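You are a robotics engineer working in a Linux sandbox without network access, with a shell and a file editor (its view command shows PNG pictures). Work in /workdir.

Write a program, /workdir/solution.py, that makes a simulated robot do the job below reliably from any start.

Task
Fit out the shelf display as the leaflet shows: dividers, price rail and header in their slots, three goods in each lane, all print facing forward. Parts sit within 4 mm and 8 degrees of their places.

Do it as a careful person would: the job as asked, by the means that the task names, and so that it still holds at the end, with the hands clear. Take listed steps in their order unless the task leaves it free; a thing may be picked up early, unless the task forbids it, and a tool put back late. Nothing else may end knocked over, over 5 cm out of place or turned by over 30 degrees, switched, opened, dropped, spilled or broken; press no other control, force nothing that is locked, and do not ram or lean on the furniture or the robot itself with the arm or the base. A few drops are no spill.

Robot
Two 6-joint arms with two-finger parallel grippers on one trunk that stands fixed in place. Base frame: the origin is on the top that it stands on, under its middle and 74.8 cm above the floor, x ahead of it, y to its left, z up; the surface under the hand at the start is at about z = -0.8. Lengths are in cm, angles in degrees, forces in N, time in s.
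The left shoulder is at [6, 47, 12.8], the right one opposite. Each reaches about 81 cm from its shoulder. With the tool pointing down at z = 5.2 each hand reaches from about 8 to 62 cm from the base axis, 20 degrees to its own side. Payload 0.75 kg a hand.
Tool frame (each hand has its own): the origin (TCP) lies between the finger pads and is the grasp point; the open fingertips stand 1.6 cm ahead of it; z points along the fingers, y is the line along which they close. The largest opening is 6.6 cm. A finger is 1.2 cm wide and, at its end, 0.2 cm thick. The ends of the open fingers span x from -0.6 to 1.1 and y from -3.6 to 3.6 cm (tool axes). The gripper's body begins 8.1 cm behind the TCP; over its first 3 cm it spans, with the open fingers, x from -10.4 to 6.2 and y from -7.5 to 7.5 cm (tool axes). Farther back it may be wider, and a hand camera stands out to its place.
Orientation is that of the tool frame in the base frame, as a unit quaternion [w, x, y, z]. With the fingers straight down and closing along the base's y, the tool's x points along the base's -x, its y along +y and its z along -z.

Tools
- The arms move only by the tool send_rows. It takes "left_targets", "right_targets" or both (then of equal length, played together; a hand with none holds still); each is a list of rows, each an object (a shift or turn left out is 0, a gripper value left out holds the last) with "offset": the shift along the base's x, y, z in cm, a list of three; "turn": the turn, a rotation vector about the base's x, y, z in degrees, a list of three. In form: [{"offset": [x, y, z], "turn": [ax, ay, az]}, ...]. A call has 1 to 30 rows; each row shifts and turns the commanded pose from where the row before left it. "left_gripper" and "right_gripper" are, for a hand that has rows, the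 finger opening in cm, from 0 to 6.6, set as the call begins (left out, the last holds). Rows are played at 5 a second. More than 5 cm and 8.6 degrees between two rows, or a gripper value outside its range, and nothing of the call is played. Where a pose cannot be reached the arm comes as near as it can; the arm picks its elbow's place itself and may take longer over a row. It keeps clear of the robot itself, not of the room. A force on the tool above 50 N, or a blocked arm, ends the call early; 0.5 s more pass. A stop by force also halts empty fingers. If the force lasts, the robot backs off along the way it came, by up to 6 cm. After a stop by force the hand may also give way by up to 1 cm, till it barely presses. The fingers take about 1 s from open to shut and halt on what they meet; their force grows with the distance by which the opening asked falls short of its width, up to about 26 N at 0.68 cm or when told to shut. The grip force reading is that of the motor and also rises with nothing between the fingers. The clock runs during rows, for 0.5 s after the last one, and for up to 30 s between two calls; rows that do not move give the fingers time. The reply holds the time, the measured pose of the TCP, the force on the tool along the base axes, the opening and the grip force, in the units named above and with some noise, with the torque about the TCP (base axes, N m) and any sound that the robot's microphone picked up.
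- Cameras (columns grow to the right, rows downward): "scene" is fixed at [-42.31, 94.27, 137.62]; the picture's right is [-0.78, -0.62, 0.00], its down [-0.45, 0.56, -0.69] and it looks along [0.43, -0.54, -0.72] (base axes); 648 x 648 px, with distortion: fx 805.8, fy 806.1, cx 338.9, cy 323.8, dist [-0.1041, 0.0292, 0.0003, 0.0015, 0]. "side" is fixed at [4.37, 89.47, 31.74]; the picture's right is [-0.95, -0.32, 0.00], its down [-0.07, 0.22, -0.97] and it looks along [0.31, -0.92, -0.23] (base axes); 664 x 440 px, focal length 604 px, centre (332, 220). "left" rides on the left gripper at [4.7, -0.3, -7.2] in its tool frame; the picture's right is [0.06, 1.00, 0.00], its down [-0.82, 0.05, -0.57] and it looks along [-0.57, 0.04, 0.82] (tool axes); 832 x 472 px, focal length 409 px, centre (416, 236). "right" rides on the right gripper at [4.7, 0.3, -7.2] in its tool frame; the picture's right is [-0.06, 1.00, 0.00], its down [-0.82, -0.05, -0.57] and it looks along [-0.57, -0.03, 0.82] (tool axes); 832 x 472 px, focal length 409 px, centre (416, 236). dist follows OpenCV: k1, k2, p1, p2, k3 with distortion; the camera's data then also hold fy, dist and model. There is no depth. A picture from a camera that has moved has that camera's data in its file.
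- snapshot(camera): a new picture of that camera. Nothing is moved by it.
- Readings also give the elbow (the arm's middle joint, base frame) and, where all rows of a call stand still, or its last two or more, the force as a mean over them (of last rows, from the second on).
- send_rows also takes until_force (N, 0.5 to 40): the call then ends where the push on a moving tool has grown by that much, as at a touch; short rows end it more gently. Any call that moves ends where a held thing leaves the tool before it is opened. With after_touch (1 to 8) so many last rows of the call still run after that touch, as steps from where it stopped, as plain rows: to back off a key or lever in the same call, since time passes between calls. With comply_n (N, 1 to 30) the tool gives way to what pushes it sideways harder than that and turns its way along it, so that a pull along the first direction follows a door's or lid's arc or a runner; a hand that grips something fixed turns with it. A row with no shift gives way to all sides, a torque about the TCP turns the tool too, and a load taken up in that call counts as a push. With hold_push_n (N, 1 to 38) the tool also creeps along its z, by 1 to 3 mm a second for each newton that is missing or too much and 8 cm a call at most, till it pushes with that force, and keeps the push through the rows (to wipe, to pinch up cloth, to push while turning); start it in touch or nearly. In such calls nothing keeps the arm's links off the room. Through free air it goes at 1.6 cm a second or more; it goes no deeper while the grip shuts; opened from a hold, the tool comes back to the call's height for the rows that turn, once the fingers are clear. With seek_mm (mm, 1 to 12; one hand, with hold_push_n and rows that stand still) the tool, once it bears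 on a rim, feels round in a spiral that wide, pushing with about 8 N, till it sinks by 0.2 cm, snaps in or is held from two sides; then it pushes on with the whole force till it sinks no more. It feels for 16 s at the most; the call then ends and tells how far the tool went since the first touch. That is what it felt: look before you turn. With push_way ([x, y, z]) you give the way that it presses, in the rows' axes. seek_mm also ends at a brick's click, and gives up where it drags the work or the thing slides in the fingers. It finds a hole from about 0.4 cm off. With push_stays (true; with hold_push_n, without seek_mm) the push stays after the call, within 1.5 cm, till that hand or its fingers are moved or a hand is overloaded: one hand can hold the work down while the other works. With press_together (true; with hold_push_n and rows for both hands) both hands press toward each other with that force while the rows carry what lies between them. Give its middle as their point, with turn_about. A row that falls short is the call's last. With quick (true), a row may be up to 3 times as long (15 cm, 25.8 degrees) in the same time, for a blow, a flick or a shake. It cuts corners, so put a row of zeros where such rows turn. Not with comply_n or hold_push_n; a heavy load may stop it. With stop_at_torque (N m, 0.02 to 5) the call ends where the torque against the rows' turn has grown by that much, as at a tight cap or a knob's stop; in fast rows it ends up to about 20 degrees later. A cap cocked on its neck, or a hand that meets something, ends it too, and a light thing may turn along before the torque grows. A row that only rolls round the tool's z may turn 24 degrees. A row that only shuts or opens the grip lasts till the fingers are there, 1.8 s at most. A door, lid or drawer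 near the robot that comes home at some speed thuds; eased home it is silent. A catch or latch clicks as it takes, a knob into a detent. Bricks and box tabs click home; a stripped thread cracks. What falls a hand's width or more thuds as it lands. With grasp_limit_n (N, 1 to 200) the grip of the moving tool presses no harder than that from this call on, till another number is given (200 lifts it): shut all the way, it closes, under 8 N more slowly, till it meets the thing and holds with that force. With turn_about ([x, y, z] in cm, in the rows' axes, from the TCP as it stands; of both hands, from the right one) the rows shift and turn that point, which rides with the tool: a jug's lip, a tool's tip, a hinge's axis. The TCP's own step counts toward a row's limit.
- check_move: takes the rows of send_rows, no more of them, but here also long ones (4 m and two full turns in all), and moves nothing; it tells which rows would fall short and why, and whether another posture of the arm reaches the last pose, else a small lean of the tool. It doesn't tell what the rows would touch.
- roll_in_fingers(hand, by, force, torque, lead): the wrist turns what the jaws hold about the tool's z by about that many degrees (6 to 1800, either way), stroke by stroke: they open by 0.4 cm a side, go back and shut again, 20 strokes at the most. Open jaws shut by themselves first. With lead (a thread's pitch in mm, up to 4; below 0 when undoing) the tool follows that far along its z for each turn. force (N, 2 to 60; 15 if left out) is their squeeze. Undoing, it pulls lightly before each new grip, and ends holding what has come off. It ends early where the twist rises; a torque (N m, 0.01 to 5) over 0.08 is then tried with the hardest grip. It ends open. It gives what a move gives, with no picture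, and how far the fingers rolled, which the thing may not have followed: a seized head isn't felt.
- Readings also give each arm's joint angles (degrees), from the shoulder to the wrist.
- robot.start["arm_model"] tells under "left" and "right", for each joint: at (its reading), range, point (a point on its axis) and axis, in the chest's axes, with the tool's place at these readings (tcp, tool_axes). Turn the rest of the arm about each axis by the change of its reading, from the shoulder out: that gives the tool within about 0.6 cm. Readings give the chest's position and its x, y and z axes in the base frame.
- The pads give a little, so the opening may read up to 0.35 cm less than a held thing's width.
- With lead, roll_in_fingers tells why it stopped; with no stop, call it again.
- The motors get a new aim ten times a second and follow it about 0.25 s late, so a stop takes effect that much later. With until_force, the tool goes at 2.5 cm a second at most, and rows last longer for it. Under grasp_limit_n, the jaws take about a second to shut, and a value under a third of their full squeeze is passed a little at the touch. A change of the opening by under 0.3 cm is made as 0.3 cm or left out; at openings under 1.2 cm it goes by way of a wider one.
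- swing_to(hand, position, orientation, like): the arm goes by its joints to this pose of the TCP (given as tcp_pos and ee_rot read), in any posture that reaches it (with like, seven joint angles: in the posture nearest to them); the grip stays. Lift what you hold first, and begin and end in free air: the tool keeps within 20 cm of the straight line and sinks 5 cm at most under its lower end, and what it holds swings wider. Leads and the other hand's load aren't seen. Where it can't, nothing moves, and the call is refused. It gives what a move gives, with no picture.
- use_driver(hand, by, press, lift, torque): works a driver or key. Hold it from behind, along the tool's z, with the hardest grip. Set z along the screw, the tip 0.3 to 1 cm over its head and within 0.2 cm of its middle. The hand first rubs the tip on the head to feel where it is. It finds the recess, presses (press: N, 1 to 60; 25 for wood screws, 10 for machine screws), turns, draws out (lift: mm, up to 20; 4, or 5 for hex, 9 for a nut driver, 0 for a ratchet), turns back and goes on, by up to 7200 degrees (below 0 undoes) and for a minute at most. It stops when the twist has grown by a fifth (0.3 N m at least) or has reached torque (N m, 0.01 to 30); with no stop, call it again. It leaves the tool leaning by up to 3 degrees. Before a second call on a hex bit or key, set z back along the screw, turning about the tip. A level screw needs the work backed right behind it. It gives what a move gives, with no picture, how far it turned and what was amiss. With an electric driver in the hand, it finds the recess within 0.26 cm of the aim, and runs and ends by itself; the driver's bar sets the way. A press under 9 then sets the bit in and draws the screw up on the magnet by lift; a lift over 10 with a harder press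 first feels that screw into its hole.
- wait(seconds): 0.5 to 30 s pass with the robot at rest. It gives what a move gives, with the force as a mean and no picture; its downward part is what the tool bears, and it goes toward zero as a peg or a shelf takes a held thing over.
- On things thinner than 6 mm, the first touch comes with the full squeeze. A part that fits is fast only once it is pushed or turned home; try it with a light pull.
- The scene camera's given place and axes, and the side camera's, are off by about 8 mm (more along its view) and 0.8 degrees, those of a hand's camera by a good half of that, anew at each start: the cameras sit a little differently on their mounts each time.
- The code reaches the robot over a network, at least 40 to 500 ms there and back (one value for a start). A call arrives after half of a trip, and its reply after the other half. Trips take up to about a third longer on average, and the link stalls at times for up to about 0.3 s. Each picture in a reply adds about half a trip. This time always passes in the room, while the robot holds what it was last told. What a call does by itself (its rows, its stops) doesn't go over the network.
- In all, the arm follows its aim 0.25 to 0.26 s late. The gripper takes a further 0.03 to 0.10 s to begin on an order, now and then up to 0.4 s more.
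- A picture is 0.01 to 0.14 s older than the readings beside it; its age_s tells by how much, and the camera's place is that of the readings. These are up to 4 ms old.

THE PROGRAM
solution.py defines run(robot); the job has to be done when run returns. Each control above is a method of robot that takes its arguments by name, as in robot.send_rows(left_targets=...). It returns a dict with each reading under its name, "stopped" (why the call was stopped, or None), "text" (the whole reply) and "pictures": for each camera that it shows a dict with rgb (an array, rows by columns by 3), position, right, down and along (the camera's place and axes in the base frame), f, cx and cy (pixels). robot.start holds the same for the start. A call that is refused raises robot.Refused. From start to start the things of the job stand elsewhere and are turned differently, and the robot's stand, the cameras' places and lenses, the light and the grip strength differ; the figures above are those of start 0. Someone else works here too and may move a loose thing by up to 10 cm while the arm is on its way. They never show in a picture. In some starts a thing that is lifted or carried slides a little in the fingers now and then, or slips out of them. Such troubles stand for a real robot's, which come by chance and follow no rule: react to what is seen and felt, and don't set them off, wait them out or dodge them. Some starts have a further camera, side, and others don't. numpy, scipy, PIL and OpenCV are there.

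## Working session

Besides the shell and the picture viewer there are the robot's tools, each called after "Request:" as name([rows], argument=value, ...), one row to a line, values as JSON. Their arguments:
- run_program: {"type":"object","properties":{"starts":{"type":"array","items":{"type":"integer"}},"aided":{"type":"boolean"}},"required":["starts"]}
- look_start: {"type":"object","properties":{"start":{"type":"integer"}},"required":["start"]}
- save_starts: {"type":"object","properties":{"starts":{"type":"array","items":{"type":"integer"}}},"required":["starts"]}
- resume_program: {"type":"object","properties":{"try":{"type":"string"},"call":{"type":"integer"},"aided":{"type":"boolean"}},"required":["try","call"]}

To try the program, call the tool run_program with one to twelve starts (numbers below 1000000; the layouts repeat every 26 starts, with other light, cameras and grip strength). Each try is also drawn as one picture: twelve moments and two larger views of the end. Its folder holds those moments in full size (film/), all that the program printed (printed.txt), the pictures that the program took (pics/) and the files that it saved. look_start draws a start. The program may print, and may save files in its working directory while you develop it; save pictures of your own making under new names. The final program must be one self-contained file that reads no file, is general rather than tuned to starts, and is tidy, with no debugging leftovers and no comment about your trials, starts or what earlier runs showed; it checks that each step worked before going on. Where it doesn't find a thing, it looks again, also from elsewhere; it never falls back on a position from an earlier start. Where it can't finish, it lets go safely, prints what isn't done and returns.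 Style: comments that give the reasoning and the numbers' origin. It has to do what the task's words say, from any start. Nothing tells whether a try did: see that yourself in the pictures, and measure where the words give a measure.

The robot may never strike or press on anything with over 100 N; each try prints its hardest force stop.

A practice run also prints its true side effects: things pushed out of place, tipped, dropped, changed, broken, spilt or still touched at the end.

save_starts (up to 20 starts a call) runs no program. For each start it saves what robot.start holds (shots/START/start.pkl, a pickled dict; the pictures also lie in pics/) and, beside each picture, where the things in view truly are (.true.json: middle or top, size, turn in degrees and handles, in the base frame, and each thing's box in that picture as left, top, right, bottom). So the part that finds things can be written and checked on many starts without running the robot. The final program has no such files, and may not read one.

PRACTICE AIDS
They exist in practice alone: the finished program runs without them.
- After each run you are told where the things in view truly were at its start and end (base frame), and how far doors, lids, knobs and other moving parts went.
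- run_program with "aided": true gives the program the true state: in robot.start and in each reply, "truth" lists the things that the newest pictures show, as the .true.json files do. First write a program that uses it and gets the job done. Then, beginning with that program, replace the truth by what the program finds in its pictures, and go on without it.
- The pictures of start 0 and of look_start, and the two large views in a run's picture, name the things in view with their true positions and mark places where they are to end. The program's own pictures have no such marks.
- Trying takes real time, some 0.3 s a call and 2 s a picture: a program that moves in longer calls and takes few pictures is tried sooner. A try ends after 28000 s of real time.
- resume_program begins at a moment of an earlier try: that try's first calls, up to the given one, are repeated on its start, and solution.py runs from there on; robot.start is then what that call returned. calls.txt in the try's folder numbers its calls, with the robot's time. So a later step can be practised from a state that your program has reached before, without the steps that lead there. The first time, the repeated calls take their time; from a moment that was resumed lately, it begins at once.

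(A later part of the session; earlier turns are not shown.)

Request:
run_program(starts=[128,129,130,131,132,133,134,135,136,137,138,139])

```text
start 128: the program ran to its end; ended at 2164 s after 882 calls; force stops 0; side effects: none; picture: runs/055_start128/film.png
truly, at the start (base frame, cm): shelf divider middle [27.5, 36.2, 3.2], turned 8.0 degrees; shelf divider middle [28.0, 32.5, 3.2], turned 8.0 degrees; shelf divider middle [28.5, 28.8, 3.2], turned 8.0 degrees; shelf divider middle [29.0, 25.2, 3.2], turned 8.0 degrees; price rail middle [40.9, 32.3, 2.2], turned -82.0 degrees; header board middle [45.4, 32.9, 9.7], turned -82.0 degrees; dish soap bottle middle [45.3, -24.7, 6.5], turned -83.0 degrees; dish soap bottle middle [20.9, -35.7, 6.5], turned -133.0 degrees; dish soap bottle middle [42.2, -43.6, 6.5], turned 1.0 degrees; scouring powder can middle [30.5, -40.7, 5.5], turned -71.0 degrees; scouring powder can middle [50.6, -32.9, 5.5], turned 31.0 degrees; scouring powder can middle [25.1, -19.8, 5.5], turned -41.0 degrees; soap pad box middle [20.9, -10.3, 4.6], turned -57.0 degrees; soap pad box middle [39.4, -16.7, 4.6], turned 32.0 degrees; soap pad box middle [60.2, -29.2, 4.6], turned 63.0 degrees; leaflet middle [59.6, 2.6, 12.8], turned -85.0 degrees
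truly, at the end (base frame, cm): shelf divider middle [36.4, 11.7, 3.2], turned 7.0 degrees; shelf divider middle [38.8, -6.4, 3.2], turned 8.0 degrees; shelf divider middle [37.2, 5.7, 3.2], turned 7.0 degrees; shelf divider middle [38.0, -0.4, 3.2], turned 8.0 degrees; price rail middle [30.1, 1.7, 2.2], turned -82.0 degrees; header board middle [45.3, 3.6, 9.7], turned -83.0 degrees; dish soap bottle middle [41.5, 9.3, 8.0], turned -83.0 degrees; dish soap bottle middle [36.8, 8.6, 8.0], turned -84.0 degrees; dish soap bottle middle [32.1, 8.1, 8.0], turned -83.0 degrees; scouring powder can middle [37.6, 2.8, 7.0], turned -84.0 degrees; scouring powder can middle [32.9, 2.2, 7.0], turned -83.0 degrees; scouring powder can middle [42.3, 3.4, 7.0], turned -84.0 degrees; soap pad box middle [43.0, -2.6, 6.0], turned -83.0 degrees; soap pad box middle [38.4, -3.3, 6.0], turned -83.0 degrees; soap pad box middle [33.7, -4.0, 6.0], turned -83.0 degrees
The display is fitted out.

start 129: the program ran to its end; ended at 1891 s after 775 calls; force stops 0; side effects: none; picture: runs/055_start129/film.png
truly, at the start (base frame, cm): shelf divider middle [28.1, 29.7, 2.8], turned 5.0 degrees; shelf divider middle [28.4, 25.8, 2.8], turned 5.0 degrees; shelf divider middle [28.8, 21.9, 2.8], turned 5.0 degrees; shelf divider middle [29.1, 18.0, 2.8], turned 5.0 degrees; price rail middle [41.2, 25.0, 1.7], turned -85.0 degrees; header board middle [45.9, 25.4, 9.7], turned -85.0 degrees; dish soap bottle middle [15.4, -10.2, 6.3], turned 23.0 degrees; dish soap bottle middle [26.9, -27.0, 6.3], turned -90.0 degrees; dish soap bottle middle [46.2, -52.3, 6.3], turned 171.0 degrees; scouring powder can middle [23.8, -0.8, 5.2], turned -20.0 degrees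; scouring powder can middle [35.2, -48.8, 5.2], turned -102.0 degrees; scouring powder can middle [25.2, -36.8, 5.2], turned 21.0 degrees; soap pad box middle [21.4, -19.0, 4.2], turned 166.0 degrees; soap pad box middle [41.5, -25.3, 4.2], turned -151.0 degrees; soap pad box middle [22.8, -51.2, 4.2], turned 50.0 degrees; leaflet middle [61.7, -7.2, 13.5], turned -84.0 degrees
truly, at the end (base frame, cm): shelf divider middle [35.9, 5.2, 2.8], turned 5.0 degrees; shelf divider middle [37.0, -7.7, 2.8], turned 5.0 degrees; shelf divider middle [36.5, -1.3, 2.8], turned 5.0 degrees; shelf divider middle [37.6, -14.2, 2.8], turned 5.0 degrees; price rail middle [28.8, -5.3, 1.7], turned -85.0 degrees; header board middle [45.2, -3.8, 9.7], turned -85.0 degrees; dish soap bottle middle [41.1, 2.3, 7.8], turned -84.0 degrees; dish soap bottle middle [31.1, 1.5, 7.8], turned -85.0 degrees; dish soap bottle middle [36.3, 1.9, 7.8], turned -85.0 degrees; scouring powder can middle [41.8, -4.2, 6.7], turned -85.0 degrees; scouring powder can middle [36.9, -4.4, 6.7], turned -85.0 degrees; scouring powder can middle [31.8, -5.0, 6.7], turned -86.0 degrees; soap pad box middle [37.3, -11.1, 5.8], turned -85.0 degrees; soap pad box middle [42.4, -10.6, 5.8], turned -85.0 degrees; soap pad box middle [32.4, -11.6, 5.8], turned -85.0 degrees; leaflet middle [61.7, -7.2, 13.5], turned -84.0 degrees
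The display is fitted out.

start 130: the program ran to its end; ended at 2264 s after 980 calls; force stops 0; side effects: none; picture: runs/055_start130/film.png
truly, at the start (base frame, cm): shelf divider middle [27.4, 35.6, 2.8], turned 2.0 degrees; shelf divider middle [27.6, 31.5, 2.8], turned 2.0 degrees; shelf divider middle [27.8, 27.5, 2.8], turned 2.0 degrees; shelf divider middle [27.9, 23.4, 2.8], turned 2.0 degrees; price rail middle [40.2, 30.0, 1.7], turned -88.0 degrees; header board middle [45.1, 30.2, 10.0], turned -88.0 degrees; dish soap bottle middle [27.2, -20.2, 6.4], turned -115.0 degrees; dish soap bottle middle [32.2, -32.2, 6.4], turned 24.0 degrees; dish soap bottle middle [43.3, -13.8, 6.4], turned 9.0 degrees; scouring powder can middle [43.0, -21.8, 5.3], turned -60.0 degrees; scouring powder can middle [43.3, -29.5, 5.3], turned -99.0 degrees; scouring powder can middle [22.7, -10.4, 5.3], turned -38.0 degrees; soap pad box middle [17.2, -26.7, 4.3], turned 131.0 degrees; soap pad box middle [16.7, 4.7, 4.3], turned -42.0 degrees; soap pad box middle [55.8, -31.1, 4.3], turned 20.0 degrees; leaflet middle [59.5, 1.6, 12.2], turned -90.0 degrees
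truly, at the end (base frame, cm): shelf divider middle [34.0, 10.7, 2.8], turned 2.0 degrees; shelf divider middle [34.3, 4.1, 2.8], turned 2.0 degrees; shelf divider middle [34.6, -2.6, 2.8], turned 2.0 degrees; shelf divider middle [34.9, -9.2, 2.8], turned 3.0 degrees; price rail middle [26.2, 0.4, 1.7], turned -88.0 degrees; header board middle [43.1, 1.1, 10.0], turned -88.0 degrees; dish soap bottle middle [34.0, 7.4, 8.0], turned -88.0 degrees; dish soap bottle middle [29.0, 7.2, 8.0], turned -86.0 degrees; dish soap bottle middle [39.3, 7.7, 8.0], turned -86.0 degrees; scouring powder can middle [39.6, 1.0, 6.9], turned -86.0 degrees; scouring powder can middle [34.5, 0.8, 6.9], turned -89.0 degrees; scouring powder can middle [29.3, 0.5, 6.9], turned -87.0 degrees; soap pad box middle [29.4, -6.1, 5.9], turned -87.0 degrees; soap pad box middle [40.1, -5.7, 5.9], turned -88.0 degrees; soap pad box middle [34.7, -6.0, 5.9], turned -88.0 degrees
The display is fitted out.

start 131: the program ran to its end; ended at 1962 s after 868 calls; force stops 0; side effects: none; picture: runs/055_start131/film.png
truly, at the start (base frame, cm): shelf divider middle [28.9, 31.4, 2.8], turned 1.0 degrees; shelf divider middle [28.9, 27.6, 2.8], turned 1.0 degrees; shelf divider middle [29.0, 23.8, 2.8], turned 1.0 degrees; shelf divider middle [29.0, 20.0, 2.8], turned 1.0 degrees; price rail middle [41.7, 25.9, 1.8], turned -89.0 degrees; header board middle [46.2, 26.0, 9.5], turned -89.0 degrees; dish soap bottle middle [31.2, -23.0, 6.2], turned -157.0 degrees; dish soap bottle middle [21.8, -47.0, 6.2], turned -27.0 degrees; dish soap bottle middle [46.4, -18.1, 6.2], turned 92.0 degrees; scouring powder can middle [22.4, 4.5, 5.1], turned 48.0 degrees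; scouring powder can middle [34.0, -34.1, 5.1], turned -90.0 degrees; scouring powder can middle [53.4, -32.7, 5.1], turned 176.0 degrees; soap pad box middle [29.4, -42.0, 4.2], turned -173.0 degrees; soap pad box middle [17.4, -31.4, 4.2], turned -97.0 degrees; soap pad box middle [42.8, -41.6, 4.2], turned -166.0 degrees; leaflet middle [60.0, -5.8, 12.4], turned -89.0 degrees
truly, at the end (base frame, cm): shelf divider middle [34.8, 6.2, 2.8], turned 1.0 degrees; shelf divider middle [34.9, -0.1, 2.8], turned 1.0 degrees; shelf divider middle [35.0, -12.6, 2.8], turned 1.0 degrees; shelf divider middle [35.0, -6.3, 2.8], turned 1.0 degrees; price rail middle [27.2, -3.2, 1.8], turned -89.0 degrees; header board middle [43.0, -3.1, 9.5], turned -89.0 degrees; dish soap bottle middle [39.6, 3.2, 7.7], turned -90.0 degrees; dish soap bottle middle [30.1, 3.0, 7.7], turned -89.0 degrees; dish soap bottle middle [34.9, 3.0, 7.7], turned -89.0 degrees; scouring powder can middle [30.0, -3.2, 6.7], turned -90.0 degrees; scouring powder can middle [39.8, -3.2, 6.7], turned -89.0 degrees; scouring powder can middle [35.0, -3.1, 6.7], turned -90.0 degrees; soap pad box middle [34.9, -9.5, 5.7], turned -89.0 degrees; soap pad box middle [30.0, -9.5, 5.7], turned -90.0 degrees; soap pad box middle [39.9, -9.3, 5.7], turned -88.0 degrees; leaflet middle [60.0, -5.8, 12.4], turned -89.0 degrees
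The display is fitted out.

start 132: the program ran to its end; ended at 1844 s after 749 calls; force stops 0; side effects: none; picture: runs/055_start132/film.png
truly, at the start (base frame, cm): shelf divider middle [33.5, 27.6, 2.7], turned -1.0 degrees; shelf divider middle [33.4, 23.8, 2.7], turned -1.0 degrees; shelf divider middle [33.3, 20.0, 2.7], turned -1.0 degrees; shelf divider middle [33.3, 16.2, 2.7], turned -1.0 degrees; price rail middle [46.1, 21.6, 1.7], turned -91.0 degrees; header board middle [50.6, 21.6, 9.4], turned -91.0 degrees; dish soap bottle middle [16.5, -5.7, 6.1], turned -24.0 degrees; dish soap bottle middle [40.0, -55.4, 6.1], turned -110.0 degrees; dish soap bottle middle [29.1, -56.2, 6.1], turned -100.0 degrees; scouring powder can middle [39.1, -30.4, 5.0], turned 133.0 degrees; scouring powder can middle [13.6, -21.3, 5.0], turned 179.0 degrees; scouring powder can middle [24.7, -14.7, 5.0], turned 71.0 degrees; soap pad box middle [24.9, -30.7, 4.1], turned -27.0 degrees; soap pad box middle [48.2, -30.6, 4.1], turned 77.0 degrees; soap pad box middle [41.4, -38.2, 4.1], turned -112.0 degrees; leaflet middle [63.3, -10.7, 13.5], turned -91.0 degrees
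truly, at the end (base frame, cm): shelf divider middle [38.5, 2.2, 2.7], turned -1.0 degrees; shelf divider middle [38.4, -4.1, 2.7], turned -1.0 degrees; shelf divider middle [38.2, -10.3, 2.7], turned -1.0 degrees; shelf divider middle [38.1, -16.6, 2.7], turned -1.0 degrees; price rail middle [30.7, -7.0, 1.7], turned -91.0 degrees; header board middle [46.1, -7.3, 9.4], turned -91.0 degrees; dish soap bottle middle [43.3, -1.1, 7.6], turned -87.0 degrees; dish soap bottle middle [38.6, -1.0, 7.6], turned -92.0 degrees; dish soap bottle middle [33.8, -0.9, 7.6], turned -92.0 degrees; scouring powder can middle [38.4, -7.2, 6.5], turned -91.0 degrees; scouring powder can middle [33.5, -7.2, 6.5], turned -90.0 degrees; scouring powder can middle [43.3, -7.3, 6.5], turned -91.0 degrees; soap pad box middle [38.2, -13.4, 5.6], turned -93.0 degrees; soap pad box middle [33.5, -13.5, 5.6], turned -91.0 degrees; soap pad box middle [43.1, -13.6, 5.6], turned -91.0 degrees; leaflet middle [63.3, -10.7, 13.5], turned -91.0 degrees
The display is fitted out.

start 133: the program ran to its end; ended at 2368 s after 855 calls; force stops 0; side effects: none; picture: runs/055_start133/film.png
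truly, at the start (base frame, cm): shelf divider middle [25.9, 37.6, 3.5], turned 5.0 degrees; shelf divider middle [26.2, 33.5, 3.5], turned 5.0 degrees; shelf divider middle [26.6, 29.4, 3.5], turned 5.0 degrees; shelf divider middle [26.9, 25.2, 3.5], turned 5.0 degrees; price rail middle [38.9, 32.5, 2.3], turned -85.0 degrees; header board middle [43.8, 32.9, 10.8], turned -85.0 degrees; dish soap bottle middle [30.1, -39.7, 7.2], turned 22.0 degrees; dish soap bottle middle [18.6, -32.7, 7.2], turned 168.0 degrees; dish soap bottle middle [25.1, -23.5, 7.2], turned -139.0 degrees; scouring powder can middle [12.8, -2.8, 6.0], turned 63.0 degrees; scouring powder can middle [35.0, -18.1, 6.0], turned 138.0 degrees; scouring powder can middle [44.6, -17.6, 6.0], turned 58.0 degrees; soap pad box middle [43.4, -39.8, 5.0], turned -13.0 degrees; soap pad box middle [20.1, -14.4, 5.0], turned 56.0 degrees; soap pad box middle [52.7, -33.8, 5.0], turned -7.0 degrees; leaflet middle [59.5, 2.1, 12.9], turned -85.0 degrees
truly, at the end (base frame, cm): shelf divider middle [33.5, 13.2, 3.5], turned 5.0 degrees; shelf divider middle [34.1, 6.4, 3.5], turned 5.0 degrees; shelf divider middle [34.6, -0.4, 3.5], turned 5.0 degrees; shelf divider middle [35.1, -7.3, 3.5], turned 5.0 degrees; price rail middle [26.0, 2.4, 2.3], turned -85.0 degrees; header board middle [43.4, 3.7, 10.8], turned -85.0 degrees; dish soap bottle middle [28.6, 9.3, 8.8], turned -84.0 degrees; dish soap bottle middle [33.7, 9.8, 8.8], turned -86.0 degrees; dish soap bottle middle [39.0, 10.3, 8.8], turned -86.0 degrees; scouring powder can middle [34.3, 3.1, 7.7], turned -85.0 degrees; scouring powder can middle [39.5, 3.5, 7.7], turned -85.0 degrees; scouring powder can middle [29.0, 2.5, 7.7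], turned -84.0 degrees; soap pad box middle [29.6, -4.2, 6.6], turned -85.0 degrees; soap pad box middle [40.2, -3.5, 6.6], turned -85.0 degrees; soap pad box middle [34.8, -3.7, 6.6], turned -85.0 degrees
The display is fitted out.

start 134: the program ran to its end; ended at 2322 s after 935 calls; force stops 0; side effects: none; picture: runs/055_start134/film.png
truly, at the start (base frame, cm): shelf divider middle [31.4, 35.5, 3.0], turned 3.0 degrees; shelf divider middle [31.6, 31.4, 3.0], turned 3.0 degrees; shelf divider middle [31.8, 27.4, 3.0], turned 3.0 degrees; shelf divider middle [32.1, 23.3, 3.0], turned 3.0 degrees; price rail middle [44.3, 30.1, 1.9], turned -87.0 degrees; header board middle [49.1, 30.4, 10.1], turned -87.0 degrees; dish soap bottle middle [37.7, -31.8, 6.6], turned -73.0 degrees; dish soap bottle middle [26.8, -31.3, 6.6], turned 154.0 degrees; dish soap bottle middle [45.9, -15.6, 6.6], turned 22.0 degrees; scouring powder can middle [16.1, 7.0, 5.5], turned -178.0 degrees; scouring powder can middle [22.4, -2.6, 5.5], turned -108.0 degrees; scouring powder can middle [46.3, -23.6, 5.5], turned 46.0 degrees; soap pad box middle [17.0, -22.7, 4.4], turned -56.0 degrees; soap pad box middle [33.8, -20.4, 4.4], turned -111.0 degrees; soap pad box middle [58.8, -38.2, 4.4], turned 65.0 degrees; leaflet middle [64.3, 2.1, 13.1], turned -87.0 degrees
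truly, at the end (base frame, cm): shelf divider middle [38.4, 10.8, 3.0], turned 3.0 degrees; shelf divider middle [38.7, 4.1, 3.0], turned 3.0 degrees; shelf divider middle [39.5, -9.2, 3.0], turned 3.0 degrees; shelf divider middle [39.2, -2.6, 3.0], turned 3.0 degrees; price rail middle [30.7, 0.4, 1.9], turned -87.0 degrees; header board middle [47.7, 1.3, 10.1], turned -87.0 degrees; dish soap bottle middle [43.6, 7.8, 8.2], turned -91.0 degrees; dish soap bottle middle [38.5, 7.5, 8.2], turned -86.0 degrees; dish soap bottle middle [33.4, 7.2, 8.2], turned -86.0 degrees; scouring powder can middle [33.8, 0.7, 7.1], turned -86.0 degrees; scouring powder can middle [44.2, 1.1, 7.1], turned -86.0 degrees; scouring powder can middle [39.0, 1.0, 7.1], turned -88.0 degrees; soap pad box middle [34.0, -6.2, 6.1], turned -86.0 degrees; soap pad box middle [44.6, -5.5, 6.1], turned -87.0 degrees; soap pad box middle [39.4, -5.8, 6.1], turned -86.0 degrees
The display is fitted out.

start 135: the program ran to its end; ended at 2227 s after 947 calls; force stops 0; side effects: none; picture: runs/055_start135/film.png
truly, at the start (base frame, cm): shelf divider middle [26.2, 33.3, 3.5], turned 2.0 degrees; shelf divider middle [26.4, 29.0, 3.5], turned 2.0 degrees; shelf divider middle [26.5, 24.7, 3.5], turned 2.0 degrees; shelf divider middle [26.7, 20.4, 3.5], turned 2.0 degrees; price rail middle [38.9, 27.3, 2.4], turned -88.0 degrees; header board middle [44.0, 27.5, 11.1], turned -88.0 degrees; dish soap bottle middle [58.5, -34.0, 7.4], turned 180.0 degrees; dish soap bottle middle [13.2, -22.6, 7.4], turned 136.0 degrees; dish soap bottle middle [25.2, -47.8, 7.4], turned 8.0 degrees; scouring powder can middle [10.5, -7.5, 6.2], turned -97.0 degrees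; scouring powder can middle [20.1, -36.6, 6.2], turned -11.0 degrees; scouring powder can middle [39.7, -31.1, 6.2], turned 77.0 degrees; soap pad box middle [37.5, -21.7, 5.1], turned -77.0 degrees; soap pad box middle [30.6, -36.6, 5.1], turned -124.0 degrees; soap pad box middle [42.1, -42.5, 5.1], turned 77.0 degrees; leaflet middle [58.1, -5.1, 13.5], turned -89.0 degrees
truly, at the end (base frame, cm): shelf divider middle [32.6, 8.7, 3.5], turned 2.0 degrees; shelf divider middle [33.4, -12.6, 3.5], turned 2.0 degrees; shelf divider middle [32.9, 1.6, 3.5], turned 2.0 degrees; shelf divider middle [33.2, -5.5, 3.5], turned 2.0 degrees; price rail middle [24.3, -2.3, 2.4], turned -88.0 degrees; header board middle [42.2, -1.7, 11.1], turned -88.0 degrees; dish soap bottle middle [38.2, 5.3, 9.1], turned -87.0 degrees; dish soap bottle middle [32.8, 5.0, 9.1], turned -90.0 degrees; dish soap bottle middle [27.2, 4.9, 9.1], turned -88.0 degrees; scouring powder can middle [33.1, -2.1, 7.9], turned -87.0 degrees; scouring powder can middle [38.6, -1.8, 7.9], turned -89.0 degrees; scouring powder can middle [27.5, -2.1, 7.9], turned -88.0 degrees; soap pad box middle [38.8, -8.7, 6.8], turned -88.0 degrees; soap pad box middle [33.3, -9.0, 6.8], turned -88.0 degrees; soap pad box middle [27.8, -9.2, 6.8], turned -88.0 degrees; leaflet middle [58.1, -5.1, 13.5], turned -89.0 degrees
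The display is fitted out.

start 136: the program ran to its end; ended at 1952 s after 794 calls; force stops 0; side effects: none; picture: runs/055_start136/film.png
truly, at the start (base frame, cm): shelf divider middle [32.0, 27.0, 3.2], turned -5.0 degrees; shelf divider middle [31.6, 22.9, 3.2], turned -5.0 degrees; shelf divider middle [31.3, 18.8, 3.2], turned -5.0 degrees; shelf divider middle [30.9, 14.6, 3.2], turned -5.0 degrees; price rail middle [43.9, 19.8, 2.1], turned -95.0 degrees; header board middle [48.9, 19.4, 10.6], turned -95.0 degrees; dish soap bottle middle [31.7, -42.7, 6.9], turned -51.0 degrees; dish soap bottle middle [23.0, -37.9, 6.9], turned -161.0 degrees; dish soap bottle middle [27.7, -27.9, 6.9], turned 81.0 degrees; scouring powder can middle [18.2, -15.2, 5.8], turned 107.0 degrees; scouring powder can middle [30.2, -54.2, 5.8], turned -112.0 degrees; scouring powder can middle [36.3, -34.3, 5.8], turned -54.0 degrees; soap pad box middle [10.6, -27.8, 4.7], turned -88.0 degrees; soap pad box middle [17.3, -56.5, 4.7], turned 62.0 degrees; soap pad box middle [44.8, -52.3, 4.7], turned 11.0 degrees; leaflet middle [55.9, -16.4, 12.0], turned -90.0 degrees
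truly, at the end (base frame, cm): shelf divider middle [35.4, 1.7, 3.2], turned -5.0 degrees; shelf divider middle [34.8, -5.1, 3.2], turned -5.0 degrees; shelf divider middle [33.6, -18.7, 3.2], turned -5.0 degrees; shelf divider middle [34.2, -11.9, 3.2], turned -5.0 degrees; price rail middle [26.2, -7.8, 2.1], turned -95.0 degrees; header board middle [43.5, -9.2, 10.6], turned -95.0 degrees; dish soap bottle middle [40.4, -2.2, 8.6], turned -94.0 degrees; dish soap bottle middle [29.8, -1.2, 8.6], turned -94.0 degrees; dish soap bottle middle [35.0, -1.7, 8.6], turned -95.0 degrees; scouring powder can middle [34.5, -8.5, 7.4], turned -95.0 degrees; scouring powder can middle [29.2, -7.9, 7.4], turned -95.0 degrees; scouring powder can middle [39.7, -8.8, 7.4], turned -95.0 degrees; soap pad box middle [28.5, -15.0, 6.4], turned -95.0 degrees; soap pad box middle [34.0, -15.4, 6.4], turned -95.0 degrees; soap pad box middle [39.4, -15.7, 6.4], turned -95.0 degrees; leaflet middle [55.9, -16.4, 12.0], turned -90.0 degrees
The display is fitted out.

start 137: the program ran to its end; ended at 1867 s after 805 calls; force stops 0; side effects: none; picture: runs/055_start137/film.png
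truly, at the start (base frame, cm): shelf divider middle [15.0, 32.3, 3.3], turned 14.0 degrees; shelf divider middle [15.9, 28.5, 3.3], turned 14.0 degrees; shelf divider middle [16.9, 24.7, 3.3], turned 14.0 degrees; shelf divider middle [17.8, 20.9, 3.3], turned 14.0 degrees; price rail middle [28.7, 29.7, 2.3], turned -76.0 degrees; header board middle [33.2, 30.8, 10.3], turned -76.0 degrees; dish soap bottle middle [19.8, -11.7, 6.8], turned 95.0 degrees; dish soap bottle middle [10.3, -19.9, 6.8], turned 14.0 degrees; dish soap bottle middle [38.7, -38.6, 6.8], turned 148.0 degrees; scouring powder can middle [53.9, -30.3, 5.8], turned -6.0 degrees; scouring powder can middle [43.2, -29.1, 5.8], turned 169.0 degrees; scouring powder can middle [18.2, -40.1, 5.8], turned -47.0 degrees; soap pad box middle [29.3, -20.6, 4.8], turned 177.0 degrees; soap pad box middle [43.0, -8.1, 4.8], turned 112.0 degrees; soap pad box middle [20.2, -23.9, 4.8], turned 96.0 degrees; leaflet middle [54.5, 2.1, 14.2], turned -76.0 degrees
truly, at the end (base frame, cm): shelf divider middle [26.4, 9.3, 3.3], turned 14.0 degrees; shelf divider middle [28.0, 2.9, 3.3], turned 14.0 degrees; shelf divider middle [31.1, -9.6, 3.3], turned 14.0 degrees; shelf divider middle [29.6, -3.3, 3.3], turned 14.0 degrees; price rail middle [21.1, -2.1, 2.3], turned -76.0 degrees; header board middle [36.9, 1.8, 10.3], turned -76.0 degrees; dish soap bottle middle [22.4, 5.0, 8.4], turned -78.0 degrees; dish soap bottle middle [32.1, 7.4, 8.4], turned -76.0 degrees; dish soap bottle middle [27.2, 6.2, 8.4], turned -77.0 degrees; scouring powder can middle [23.9, -1.3, 7.3], turned -76.0 degrees; scouring powder can middle [28.7, -0.1, 7.3], turned -76.0 degrees; scouring powder can middle [33.8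, 1.1, 7.3], turned -77.0 degrees; soap pad box middle [35.2, -5.2, 6.3], turned -75.0 degrees; soap pad box middle [25.4, -7.6, 6.3], turned -77.0 degrees; soap pad box middle [30.4, -6.3, 6.3], turned -76.0 degrees
The display is fitted out.

start 138: the program ran to its end; ended at 2440 s after 861 calls; force stops 0; side effects: none; picture: runs/055_start138/film.png
truly, at the start (base frame, cm): shelf divider middle [23.0, 34.4, 2.5], turned 11.0 degrees; shelf divider middle [23.7, 30.7, 2.5], turned 11.0 degrees; shelf divider middle [24.4, 27.0, 2.5], turned 11.0 degrees; shelf divider middle [25.2, 23.2, 2.5], turned 11.0 degrees; price rail middle [36.6, 31.2, 1.4], turned -79.0 degrees; header board middle [41.1, 32.1, 9.2], turned -79.0 degrees; dish soap bottle middle [40.4, -16.6, 5.8], turned -95.0 degrees; dish soap bottle middle [48.5, -47.8, 5.8], turned 52.0 degrees; dish soap bottle middle [32.7, -27.6, 5.8], turned 25.0 degrees; scouring powder can middle [11.7, -19.5, 4.8], turned -175.0 degrees; scouring powder can middle [22.7, -19.7, 4.8], turned 168.0 degrees; scouring powder can middle [17.9, -8.6, 4.8], turned 151.0 degrees; soap pad box middle [60.5, -26.1, 3.8], turned -79.0 degrees; soap pad box middle [30.8, -20.2, 3.8], turned -35.0 degrees; soap pad box middle [40.2, -26.2, 3.8], turned 63.0 degrees; leaflet middle [60.1, 3.2, 13.4], turned -79.0 degrees
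truly, at the end (base frame, cm): shelf divider middle [33.2, 10.6, 2.5], turned 11.0 degrees; shelf divider middle [36.8, -7.8, 2.5], turned 11.0 degrees; shelf divider middle [34.4, 4.5, 2.5], turned 11.0 degrees; shelf divider middle [35.6, -1.7, 2.5], turned 11.0 degrees; price rail middle [27.4, -0.1, 1.4], turned -79.0 degrees; header board middle [42.7, 2.9, 9.2], turned -79.0 degrees; dish soap bottle middle [38.6, 8.4, 7.4], turned -79.0 degrees; dish soap bottle middle [29.1, 6.5, 7.4], turned -80.0 degrees; dish soap bottle middle [33.8, 7.7, 7.4], turned -78.0 degrees; scouring powder can middle [30.0, 0.5, 6.3], turned -80.0 degrees; scouring powder can middle [35.0, 1.4, 6.3], turned -80.0 degrees; scouring powder can middle [39.8, 2.2, 6.3], turned -79.0 degrees; soap pad box middle [31.4, -5.6, 5.4], turned -80.0 degrees; soap pad box middle [41.0, -3.8, 5.4], turned -80.0 degrees; soap pad box middle [36.2, -4.7, 5.4], turned -79.0 degrees
The display is fitted out.

start 139: the program ran to its end; ended at 2412 s after 1023 calls; force stops 0; side effects: none; picture: runs/055_start139/film.png
truly, at the start (base frame, cm): shelf divider middle [26.4, 34.6, 3.5], turned 3.0 degrees; shelf divider middle [26.6, 30.5, 3.5], turned 3.0 degrees; shelf divider middle [26.8, 26.5, 3.5], turned 3.0 degrees; shelf divider middle [27.0, 22.4, 3.5], turned 3.0 degrees; price rail middle [39.2, 29.2, 2.4], turned -87.0 degrees; header board middle [44.1, 29.5, 10.6], turned -87.0 degrees; dish soap bottle middle [28.2, -43.7, 7.1], turned -178.0 degrees; dish soap bottle middle [47.3, -31.7, 7.1], turned -159.0 degrees; dish soap bottle middle [17.7, -6.7, 7.1], turned 32.0 degrees; scouring powder can middle [21.2, -35.9, 6.0], turned -148.0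 degrees; scouring powder can middle [39.6, -36.4, 6.0], turned -163.0 degrees; scouring powder can middle [44.7, -47.8, 6.0], turned -103.0 degrees; soap pad box middle [26.6, -23.8, 4.9], turned 74.0 degrees; soap pad box middle [34.5, -18.1, 4.9], turned 130.0 degrees; soap pad box middle [44.4, -22.4, 4.9], turned -145.0 degrees; leaflet middle [60.5, -3.8, 12.9], turned -88.0 degrees
truly, at the end (base frame, cm): shelf divider middle [33.2, 9.9, 3.5], turned 3.0 degrees; shelf divider middle [33.7, 3.2, 3.5], turned 3.0 degrees; shelf divider middle [34.1, -3.5, 3.5], turned 3.0 degrees; shelf divider middle [34.4, -10.2, 3.5], turned 3.0 degrees; price rail middle [25.6, -0.6, 2.4], turned -87.0 degrees; header board middle [42.5, 0.3, 10.6], turned -87.0 degrees; dish soap bottle middle [28.3, 6.2, 8.7], turned -86.0 degrees; dish soap bottle middle [33.6, 6.4, 8.7], turned -86.0 degrees; dish soap bottle middle [38.8, 6.9, 8.7], turned -86.0 degrees; scouring powder can middle [28.7, -0.5, 7.6], turned -87.0 degrees; scouring powder can middle [39.1, 0.2, 7.6], turned -87.0 degrees; scouring powder can middle [33.8, 0.0, 7.6], turned -86.0 degrees; soap pad box middle [29.0, -7.1, 6.6], turned -87.0 degrees; soap pad box middle [34.3, -6.8, 6.6], turned -87.0 degrees; soap pad box middle [39.3, -6.5, 6.6], turned -87.0 degrees; leaflet middle [60.5, -3.8, 12.9], turned -88.0 degrees
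The display is fitted out.
```

```bash
cd /workdir/dev; python3 ju.py <<'E'
128 36.4 11.7 3.2 7 38.8 -6.4 3.2 8 37.2 5.7 3.2 7 38.0 -0.4 3.2 8 30.1 1.7 2.2 -82 45.3 3.6 9.7 -83 41.5 9.3 8.0 -83 36.8 8.6 8.0 -84 32.1 8.1 8.0 -83 37.6 2.8 7.0 -84 32.9 2.2 7.0 -83 42.3 3.4 7.0 -84 43.0 -2.6 6.0 -83 38.4 -3.3 6.0 -83 33.7 -4.0 6.0 -83
129 35.9 5.2 2.8 5 37.0 -7.7 2.8 5 36.5 -1.3 2.8 5 37.6 -14.2 2.8 5 28.8 -5.3 1.7 -85 45.2 -3.8 9.7 -85 41.1 2.3 7.8 -84 31.1 1.5 7.8 -85 36.3 1.9 7.8 -85 41.8 -4.2 6.7 -85 36.9 -4.4 6.7 -85 31.8 -5.0 6.7 -86 37.3 -11.1 5.8 -85 42.4 -10.6 5.8 -85 32.4 -11.6 5.8 -85
130 34.0 10.7 2.8 2 34.3 4.1 2.8 2 34.6 -2.6 2.8 2 34.9 -9.2 2.8 3 26.2 0.4 1.7 -88 43.1 1.1 10.0 -88 34.0 7.4 8.0 -88 29.0 7.2 8.0 -86 39.3 7.7 8.0 -86 39.6 1.0 6.9 -86 34.5 0.8 6.9 -89 29.3 0.5 6.9 -87 29.4 -6.1 5.9 -87 40.1 -5.7 5.9 -88 34.7 -6.0 5.9 -88
131 34.8 6.2 2.8 1 34.9 -0.1 2.8 1 35.0 -12.6 2.8 1 35.0 -6.3 2.8 1 27.2 -3.2 1.8 -89 43.0 -3.1 9.5 -89 39.6 3.2 7.7 -90 30.1 3.0 7.7 -89 34.9 3.0 7.7 -89 30.0 -3.2 6.7 -90 39.8 -3.2 6.7 -89 35.0 -3.1 6.7 -90 34.9 -9.5 5.7 -89 30.0 -9.5 5.7 -90 39.9 -9.3 5.7 -88
132 38.5 2.2 2.7 -1 38.4 -4.1 2.7 -1 38.2 -10.3 2.7 -1 38.1 -16.6 2.7 -1 30.7 -7.0 1.7 -91 46.1 -7.3 9.4 -91 43.3 -1.1 7.6 -87 38.6 -1.0 7.6 -92 33.8 -0.9 7.6 -92 38.4 -7.2 6.5 -91 33.5 -7.2 6.5 -90 43.3 -7.3 6.5 -91 38.2 -13.4 5.6 -93 33.5 -13.5 5.6 -91 43.1 -13.6 5.6 -91
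133 33.5 13.2 3.5 5 34.1 6.4 3.5 5 34.6 -0.4 3.5 5 35.1 -7.3 3.5 5 26.0 2.4 2.3 -85 43.4 3.7 10.8 -85 28.6 9.3 8.8 -84 33.7 9.8 8.8 -86 39.0 10.3 8.8 -86 34.3 3.1 7.7 -85 39.5 3.5 7.7 -85 29.0 2.5 7.7 -84 29.6 -4.2 6.6 -85 40.2 -3.5 6.6 -85 34.8 -3.7 6.6 -85
134 38.4 10.8 3.0 3 38.7 4.1 3.0 3 39.5 -9.2 3.0 3 39.2 -2.6 3.0 3 30.7 0.4 1.9 -87 47.7 1.3 10.1 -87 43.6 7.8 8.2 -91 38.5 7.5 8.2 -86 33.4 7.2 8.2 -86 33.8 0.7 7.1 -86 44.2 1.1 7.1 -86 39.0 1.0 7.1 -88 34.0 -6.2 6.1 -86 44.6 -5.5 6.1 -87 39.4 -5.8 6.1 -86
135 32.6 8.7 3.5 2 33.4 -12.6 3.5 2 32.9 1.6 3.5 2 33.2 -5.5 3.5 2 24.3 -2.3 2.4 -88 42.2 -1.7 11.1 -88 38.2 5.3 9.1 -87 32.8 5.0 9.1 -90 27.2 4.9 9.1 -88 33.1 -2.1 7.9 -87 38.6 -1.8 7.9 -89 27.5 -2.1 7.9 -88 38.8 -8.7 6.8 -88 33.3 -9.0 6.8 -88 27.8 -9.2 6.8 -88
136 35.4 1.7 3.2 -5 34.8 -5.1 3.2 -5 33.6 -18.7 3.2 -5 34.2 -11.9 3.2 -5 26.2 -7.8 2.1 -95 43.5 -9.2 10.6 -95 40.4 -2.2 8.6 -94 29.8 -1.2 8.6 -94 35.0 -1.7 8.6 -95 34.5 -8.5 7.4 -95 29.2 -7.9 7.4 -95 39.7 -8.8 7.4 -95 28.5 -15.0 6.4 -95 34.0 -15.4 6.4 -95 39.4 -15.7 6.4 -95
137 26.4 9.3 3.3 14 28.0 2.9 3.3 14 31.1 -9.6 3.3 14 29.6 -3.3 3.3 14 21.1 -2.1 2.3 -76 36.9 1.8 10.3 -76 22.4 5.0 8.4 -78 32.1 7.4 8.4 -76 27.2 6.2 8.4 -77 23.9 -1.3 7.3 -76 28.7 -0.1 7.3 -76 33.8 1.1 7.3 -77 35.2 -5.2 6.3 -75 25.4 -7.6 6.3 -77 30.4 -6.3 6.3 -76
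138 33.2 10.6 2.5 11 36.8 -7.8 2.5 11 34.4 4.5 2.5 11 35.6 -1.7 2.5 11 27.4 -0.1 1.4 -79 42.7 2.9 9.2 -79 38.6 8.4 7.4 -79 29.1 6.5 7.4 -80 33.8 7.7 7.4 -78 30.0 0.5 6.3 -80 35.0 1.4 6.3 -80 39.8 2.2 6.3 -79 31.4 -5.6 5.4 -80 41.0 -3.8 5.4 -80 36.2 -4.7 5.4 -79
139 33.2 9.9 3.5 3 33.7 3.2 3.5 3 34.1 -3.5 3.5 3 34.4 -10.2 3.5 3 25.6 -0.6 2.4 -87 42.5 0.3 10.6 -87 28.3 6.2 8.7 -86 33.6 6.4 8.7 -86 38.8 6.9 8.7 -86 28.7 -0.5 7.6 -87 39.1 0.2 7.6 -87 33.8 0.0 7.6 -86 29.0 -7.1 6.6 -87 34.3 -6.8 6.6 -87 39.3 -6.5 6.6 -87
E
head -5 ../runs/055_start139/calls.txt | cut -c1-200; for d in ../runs/055_*; do echo $d waits: $(grep -n "wait" $d/calls.txt | cut -d: -f1 | tr '\n' ' '); done; grep -h -i -E "stop|left the" ../runs/055_*/calls.txt | cut -c1-200 | head
```

```text
128 scale 0.923 places 9 panels 0.8 mm goods [0.1 0.8 0.3 1.6 1.6 1.5 1.9 1.  0.3] dz 0.6@12 turn 1@7
129 scale 0.985 places 9 panels 1.0 mm goods [1.6 0.6 1.2 1.2 1.9 0.9 1.1 0.6 2. ] dz 0.7@0 turn 1@11
130 scale 1.012 places 9 panels 0.7 mm goods [1.6 0.3 0.7 0.4 0.7 0.4 1.7 1.7 0.9] dz 0.7@5 turn 2@10
131 scale 0.950 places 9 panels 0.7 mm goods [1.5 1.2 0.9 0.5 0.6 1.2 0.9 1.  1.2] dz 0.5@9 turn 1@14
132 scale 0.946 places 9 panels 2.5 mm goods [0.6 1.7 2.2 1.  1.3 1.5 0.3 2.6 1.1] dz 0.5@9 turn 4@6
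133 scale 1.036 places 9 panels 2.8 mm goods [1.4 1.2 1.4 1.1 1.7 1.  0.5 0.9 1.4] dz 0.4@9 turn 2@6
134 scale 1.015 places 9 panels 1.4 mm goods [1.8 0.8 0.2 2.  0.6 2.1 1.2 1.3 1.2] dz 0.4@5 turn 4@6
135 scale 1.078 places 9 panels 0.8 mm goods [1.  1.5 0.6 1.6 0.6 0.7 1.7 0.7 0.8] dz 0.5@4 turn 2@7
136 scale 1.034 places 9 panels 2.4 mm goods [0.5 0.4 1.  0.1 1.5 1.8 2.1 1.3 1.9] dz 0.6@5 turn 1@6
137 scale 0.981 places 9 panels 0.7 mm goods [1.2 0.8 1.  0.9 1.2 1.4 0.6 1.  1.7] dz 0.6@5 turn 2@6
138 scale 0.948 places 9 panels 2.0 mm goods [0.7 1.3 1.7 2.2 0.2 1.2 0.9 0.5 0.6] dz 0.7@4 turn 1@7
139 scale 1.018 places 9 panels 1.0 mm goods [0.7 1.9 1.2 0.8 0.7 1.6 0.5 1.  1.6] dz 0.5@5 turn 1@6
1 0.9 s swing_to
2 3.9 s send_rows
3 4.1 s snapshot
4 10.7 s send_rows
5 10.9 s snapshot
../runs/055_start128 waits:
../runs/055_start129 waits:
../runs/055_start130 waits: 84 174
../runs/055_start131 waits: 440 636
../runs/055_start132 waits:
../runs/055_start133 waits:
../runs/055_start134 waits: 712
../runs/055_start135 waits:
../runs/055_start136 waits:
../runs/055_start137 waits:
../runs/055_start138 waits:
../runs/055_start139 waits: 316
```

View /workdir/runs/055_start139/film.png

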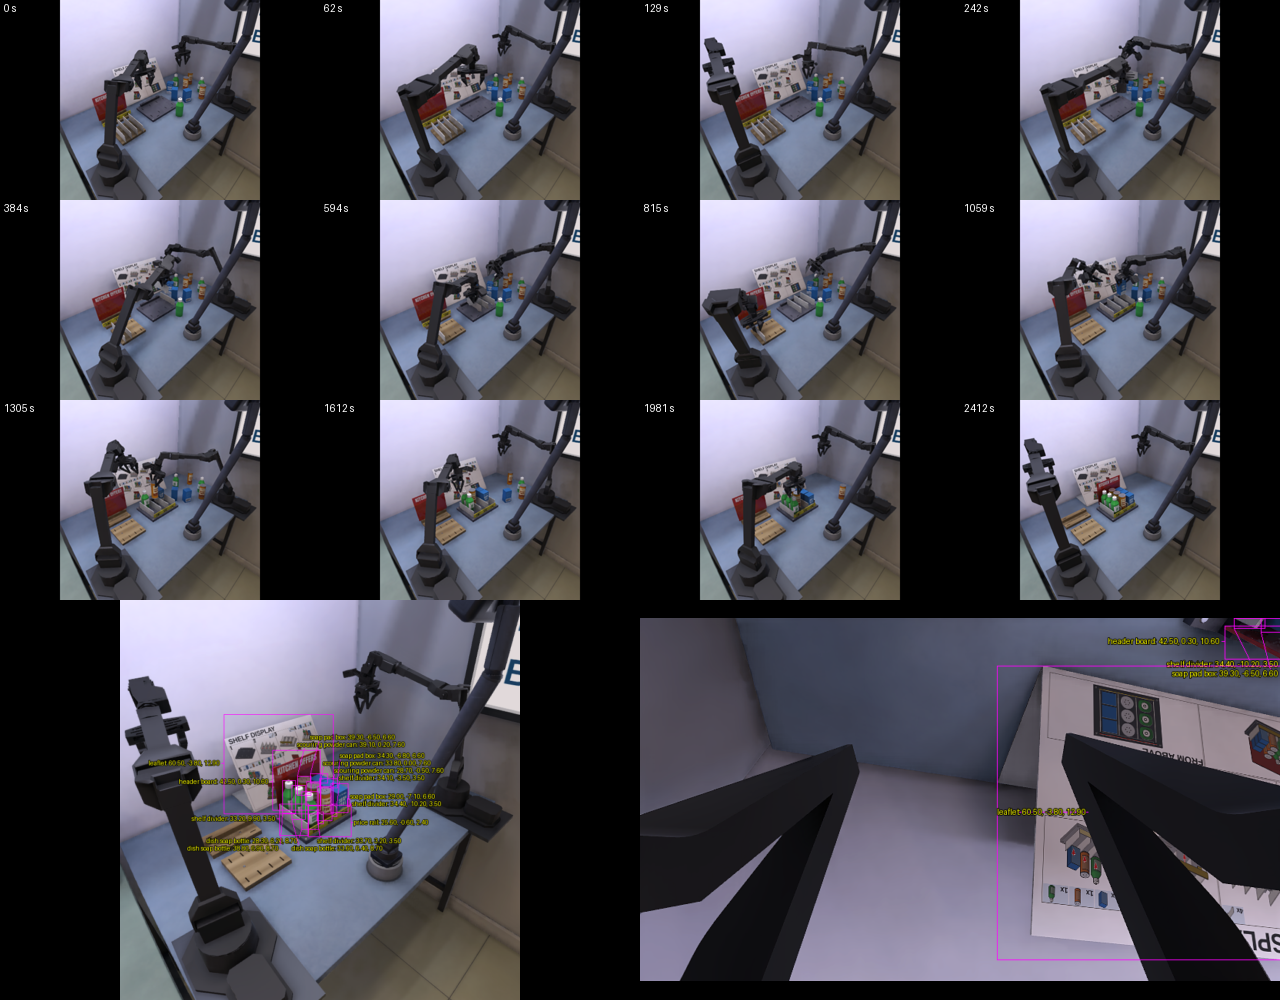

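Request:
run_program(starts=[142])

```text
start 142: the program ran to its end; ended at 1818 s after 785 calls; force stops 0; side effects: none; picture: runs/056_start142/film.png
truly, at the start (base frame, cm): shelf divider middle [31.2, 26.3, 3.2], turned -6.0 degrees; shelf divider middle [30.7, 22.1, 3.2], turned -6.0 degrees; shelf divider middle [30.2, 17.8, 3.2], turned -6.0 degrees; shelf divider middle [29.8, 13.5, 3.2], turned -6.0 degrees; price rail middle [42.8, 18.6, 2.0], turned -96.0 degrees; header board middle [47.9, 18.0, 10.8], turned -96.0 degrees; dish soap bottle middle [40.1, -34.3, 7.0], turned -131.0 degrees; dish soap bottle middle [3.0, -32.9, 7.0], turned 53.0 degrees; dish soap bottle middle [22.7, -54.2, 7.0], turned 114.0 degrees; scouring powder can middle [29.4, -25.8, 5.9], turned 66.0 degrees; scouring powder can middle [33.6, -42.9, 5.9], turned 130.0 degrees; scouring powder can middle [7.0, -22.3, 5.9], turned -60.0 degrees; soap pad box middle [41.7, -55.9, 4.8], turned -21.0 degrees; soap pad box middle [14.6, -8.0, 4.8], turned 12.0 degrees; soap pad box middle [12.4, -34.8, 4.8], turned -14.0 degrees; leaflet middle [57.3, -15.2, 13.0], turned -96.0 degrees
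truly, at the end (base frame, cm): shelf divider middle [33.9, 1.0, 3.2], turned -6.0 degrees; shelf divider middle [31.6, -20.0, 3.2], turned -6.0 degrees; shelf divider middle [32.4, -13.0, 3.2], turned -6.0 degrees; shelf divider middle [33.2, -6.0, 3.2], turned -6.0 degrees; price rail middle [24.1, -8.5, 2.0], turned -96.0 degrees; header board middle [41.8, -10.4, 10.8], turned -96.0 degrees; dish soap bottle middle [39.0, -3.0, 8.7], turned -97.0 degrees; dish soap bottle middle [28.0, -1.8, 8.7], turned -97.0 degrees; dish soap bottle middle [33.6, -2.3, 8.7], turned -97.0 degrees; scouring powder can middle [38.4, -10.1, 7.6], turned -96.0 degrees; scouring powder can middle [32.9, -9.6, 7.6], turned -97.0 degrees; scouring powder can middle [27.3, -9.0, 7.6], turned -100.0 degrees; soap pad box middle [31.9, -16.5, 6.5], turned -96.0 degrees; soap pad box middle [37.5, -17.1, 6.5], turned -96.0 degrees; soap pad box middle [26.6, -16.0, 6.5], turned -96.0 degrees; leaflet middle [57.3, -15.2, 13.0], turned -96.0 degrees
The display is fitted out.
```

```bash
cd /workdir/dev; cmp ../solution.py solution_v055.py && echo same; python3 ju.py <<'E'
142 33.9 1.0 3.2 -6 31.6 -20.0 3.2 -6 32.4 -13.0 3.2 -6 33.2 -6.0 3.2 -6 24.1 -8.5 2.0 -96 41.8 -10.4 10.8 -96 39.0 -3.0 8.7 -97 28.0 -1.8 8.7 -97 33.6 -2.3 8.7 -97 38.4 -10.1 7.6 -96 32.9 -9.6 7.6 -97 27.3 -9.0 7.6 -100 31.9 -16.5 6.5 -96 37.5 -17.1 6.5 -96 26.6 -16.0 6.5 -96
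E
grep -c wait ../runs/056_start142/calls.txt; ls ../runs/055_start130 ../runs/055_start130/pics | head -14
for p in 130:84 130:174 131:440 131:636 134:712 139:316; do s=${p%:*}; n=${p#*:}; echo "== $p: $(sed -n "$((n-7)),$((n+3))p" ../runs/055_start$s/calls.txt | awk '{printf "%s:%s:%s ",$1,$2,substr($4,1,4)}')"; done
```

```text
same
142 scale 1.069 places 9 panels 0.7 mm goods [0.7 1.1 1.8 1.9 1.8 1.2 1.  0.5 1.2] dz 0.6@4 turn 4@11
2
../runs/055_start130:
calls.txt
film
film.png
pics
printed.txt
solution.py

../runs/055_start130/pics:
000_left.json
000_left.png
000_right.json
000_right.png
000_scene.json
== 130:84: 77:263.2:snap 78:265.9:send 79:267.9:send 80:269.8:send 81:271.4:send 82:273.0:send 83:274.6:send 84:276.6:wait 85:279.4:send 86:282.6:send 87:291.4:send 
== 130:174: 167:461.0:send 168:462.0:send 169:464.8:send 170:467.9:send 171:472.4:send 172:477.2:send 173:479.9:send 174:481.9:wait 175:484.7:send 176:486.7:send 177:490.4:send 
== 131:440: 433:990.5:send 434:990.5:snap 435:992.0:send 436:998.6:send 437:999.6:send 438:1001.6:send 439:1001.7:snap 440:1003.8:wait 441:1005.9:send 442:1010.6:send 443:1010.7:snap 
== 131:636: 629:1428.3:snap 630:1433.1:send 631:1433.2:snap 632:1434.3:send 633:1437.5:send 634:1439.5:send 635:1439.6:snap 636:1441.8:wait 637:1443.8:send 638:1448.2:send 639:1448.3:snap 
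== 134:712: 705:1756.0:send 706:1756.3:snap 707:1758.5:send 708:1761.1:send 709:1763.1:send 710:1766.1:send 711:1768.7:send 712:1771.0:wait 713:1772.8:send 714:1773.9:swin 715:1778.6:send 
== 139:316: 309:706.5:send 310:708.2:send 311:710.0:send 312:711.8:send 313:713.5:send 314:715.3:send 315:718.0:send 316:720.3:wait 317:723.3:send 318:726.4:send 319:728.3:send 
```

```bash
cd /workdir/dev; for n in $(grep -n wait ../runs/056_start142/calls.txt | cut -d: -f1); do echo "== 142:$n: $(sed -n "$((n-7)),$((n+3))p" ../runs/056_start142/calls.txt | awk '{printf "%s:%s:%s ",$1,$2,substr($4,1,4)}')"; done
cat > t71.py <<'E'
import glob,re,cv2,numpy as np
rows=[]
for d in sorted(glob.glob('/workdir/runs/05[56]_*')):
    L=[l.split() for l in open(d+'/calls.txt')]
    snaps=[int(l[0]) for l in L if l[3].startswith('snap')]
    pics=sorted((f for f in glob.glob(d+'/pics/*.png') if '/000_' not in f),key=lambda f:int(re.findall(r'pics/(\d+)',f)[0]))
    W=[int(l[0]) for l in L if l[3]=='wait']
    if W: print(d,len(snaps),len(pics),[p.split('/')[-1] for p in pics[:3]+pics[-2:]],snaps[:3],W)
E
python3 t71.py
```

```text
== 142:579: 572:1321.9:send 573:1322.0:snap 574:1324.0:send 575:1329.4:send 576:1329.5:snap 577:1331.3:send 578:1333.7:send 579:1335.8:wait 580:1338.6:send 581:1340.6:send 582:1341.5:swin 
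== 142:592: 585:1350.5:send 586:1350.7:snap 587:1352.1:send 588:1356.1:send 589:1356.2:snap 590:1358.1:send 591:1360.5:send 592:1362.6:wait 593:1365.4:send 594:1367.4:send 595:1368.2:swin 
/workdir/runs/055_start130 203 203 ['003_left.png', '006_left.png', '011_right.png', '1039_left.png', '1041_left.png'] [3, 5, 9] [84, 174]
/workdir/runs/055_start131 186 186 ['003_left.png', '006_left.png', '012_right.png', '926_right.png', '928_right.png'] [3, 5, 9] [440, 636]
/workdir/runs/055_start134 195 195 ['003_left.png', '006_left.png', '013_right.png', '1001_left.png', '1003_left.png'] [3, 5, 10] [712]
/workdir/runs/055_start139 211 211 ['003_left.png', '006_left.png', '012_right.png', '1084_left.png', '1086_left.png'] [3, 5, 9] [316]
/workdir/runs/056_start142 177 177 ['003_left.png', '006_left.png', '013_right.png', '844_right.png', '848_right.png'] [3, 5, 10] [579, 592]
```

```bash
cd /workdir/dev; cat > t71.py <<'E'
import glob,re,cv2,numpy as np
rows=[]
for d in sorted(glob.glob('/workdir/runs/05[56]_*')):
    L=[l.split() for l in open(d+'/calls.txt')]
    snaps=[int(l[0]) for l in L if l[3].startswith('snap')]
    pics=sorted((f for f in glob.glob(d+'/pics/*.png') if '/000_' not in f),key=lambda f:int(re.findall(r'pics/(\d+)',f)[0]))
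    for w in [int(l[0]) for l in L if l[3]=='wait']:
        k=np.searchsorted(snaps,w); row=[]
        for i in (k-2,k-1,k,k+1):
            im=cv2.resize(cv2.imread(pics[i]),(416,236),interpolation=cv2.INTER_AREA)
            cv2.putText(im,f'{d[-3:]} w{w} c{snaps[i]} {pics[i].split("_")[-1][0]}',(4,16),0,.55,(0,255,255),2); row.append(im)
        rows.append(np.hstack(row))
cv2.imwrite('/workdir/view/retries_a.png',np.vstack(rows[:4])); cv2.imwrite('/workdir/view/retries_b.png',np.vstack(rows[4:]))
E
python3 t71.py
```

```text
(no output)
```

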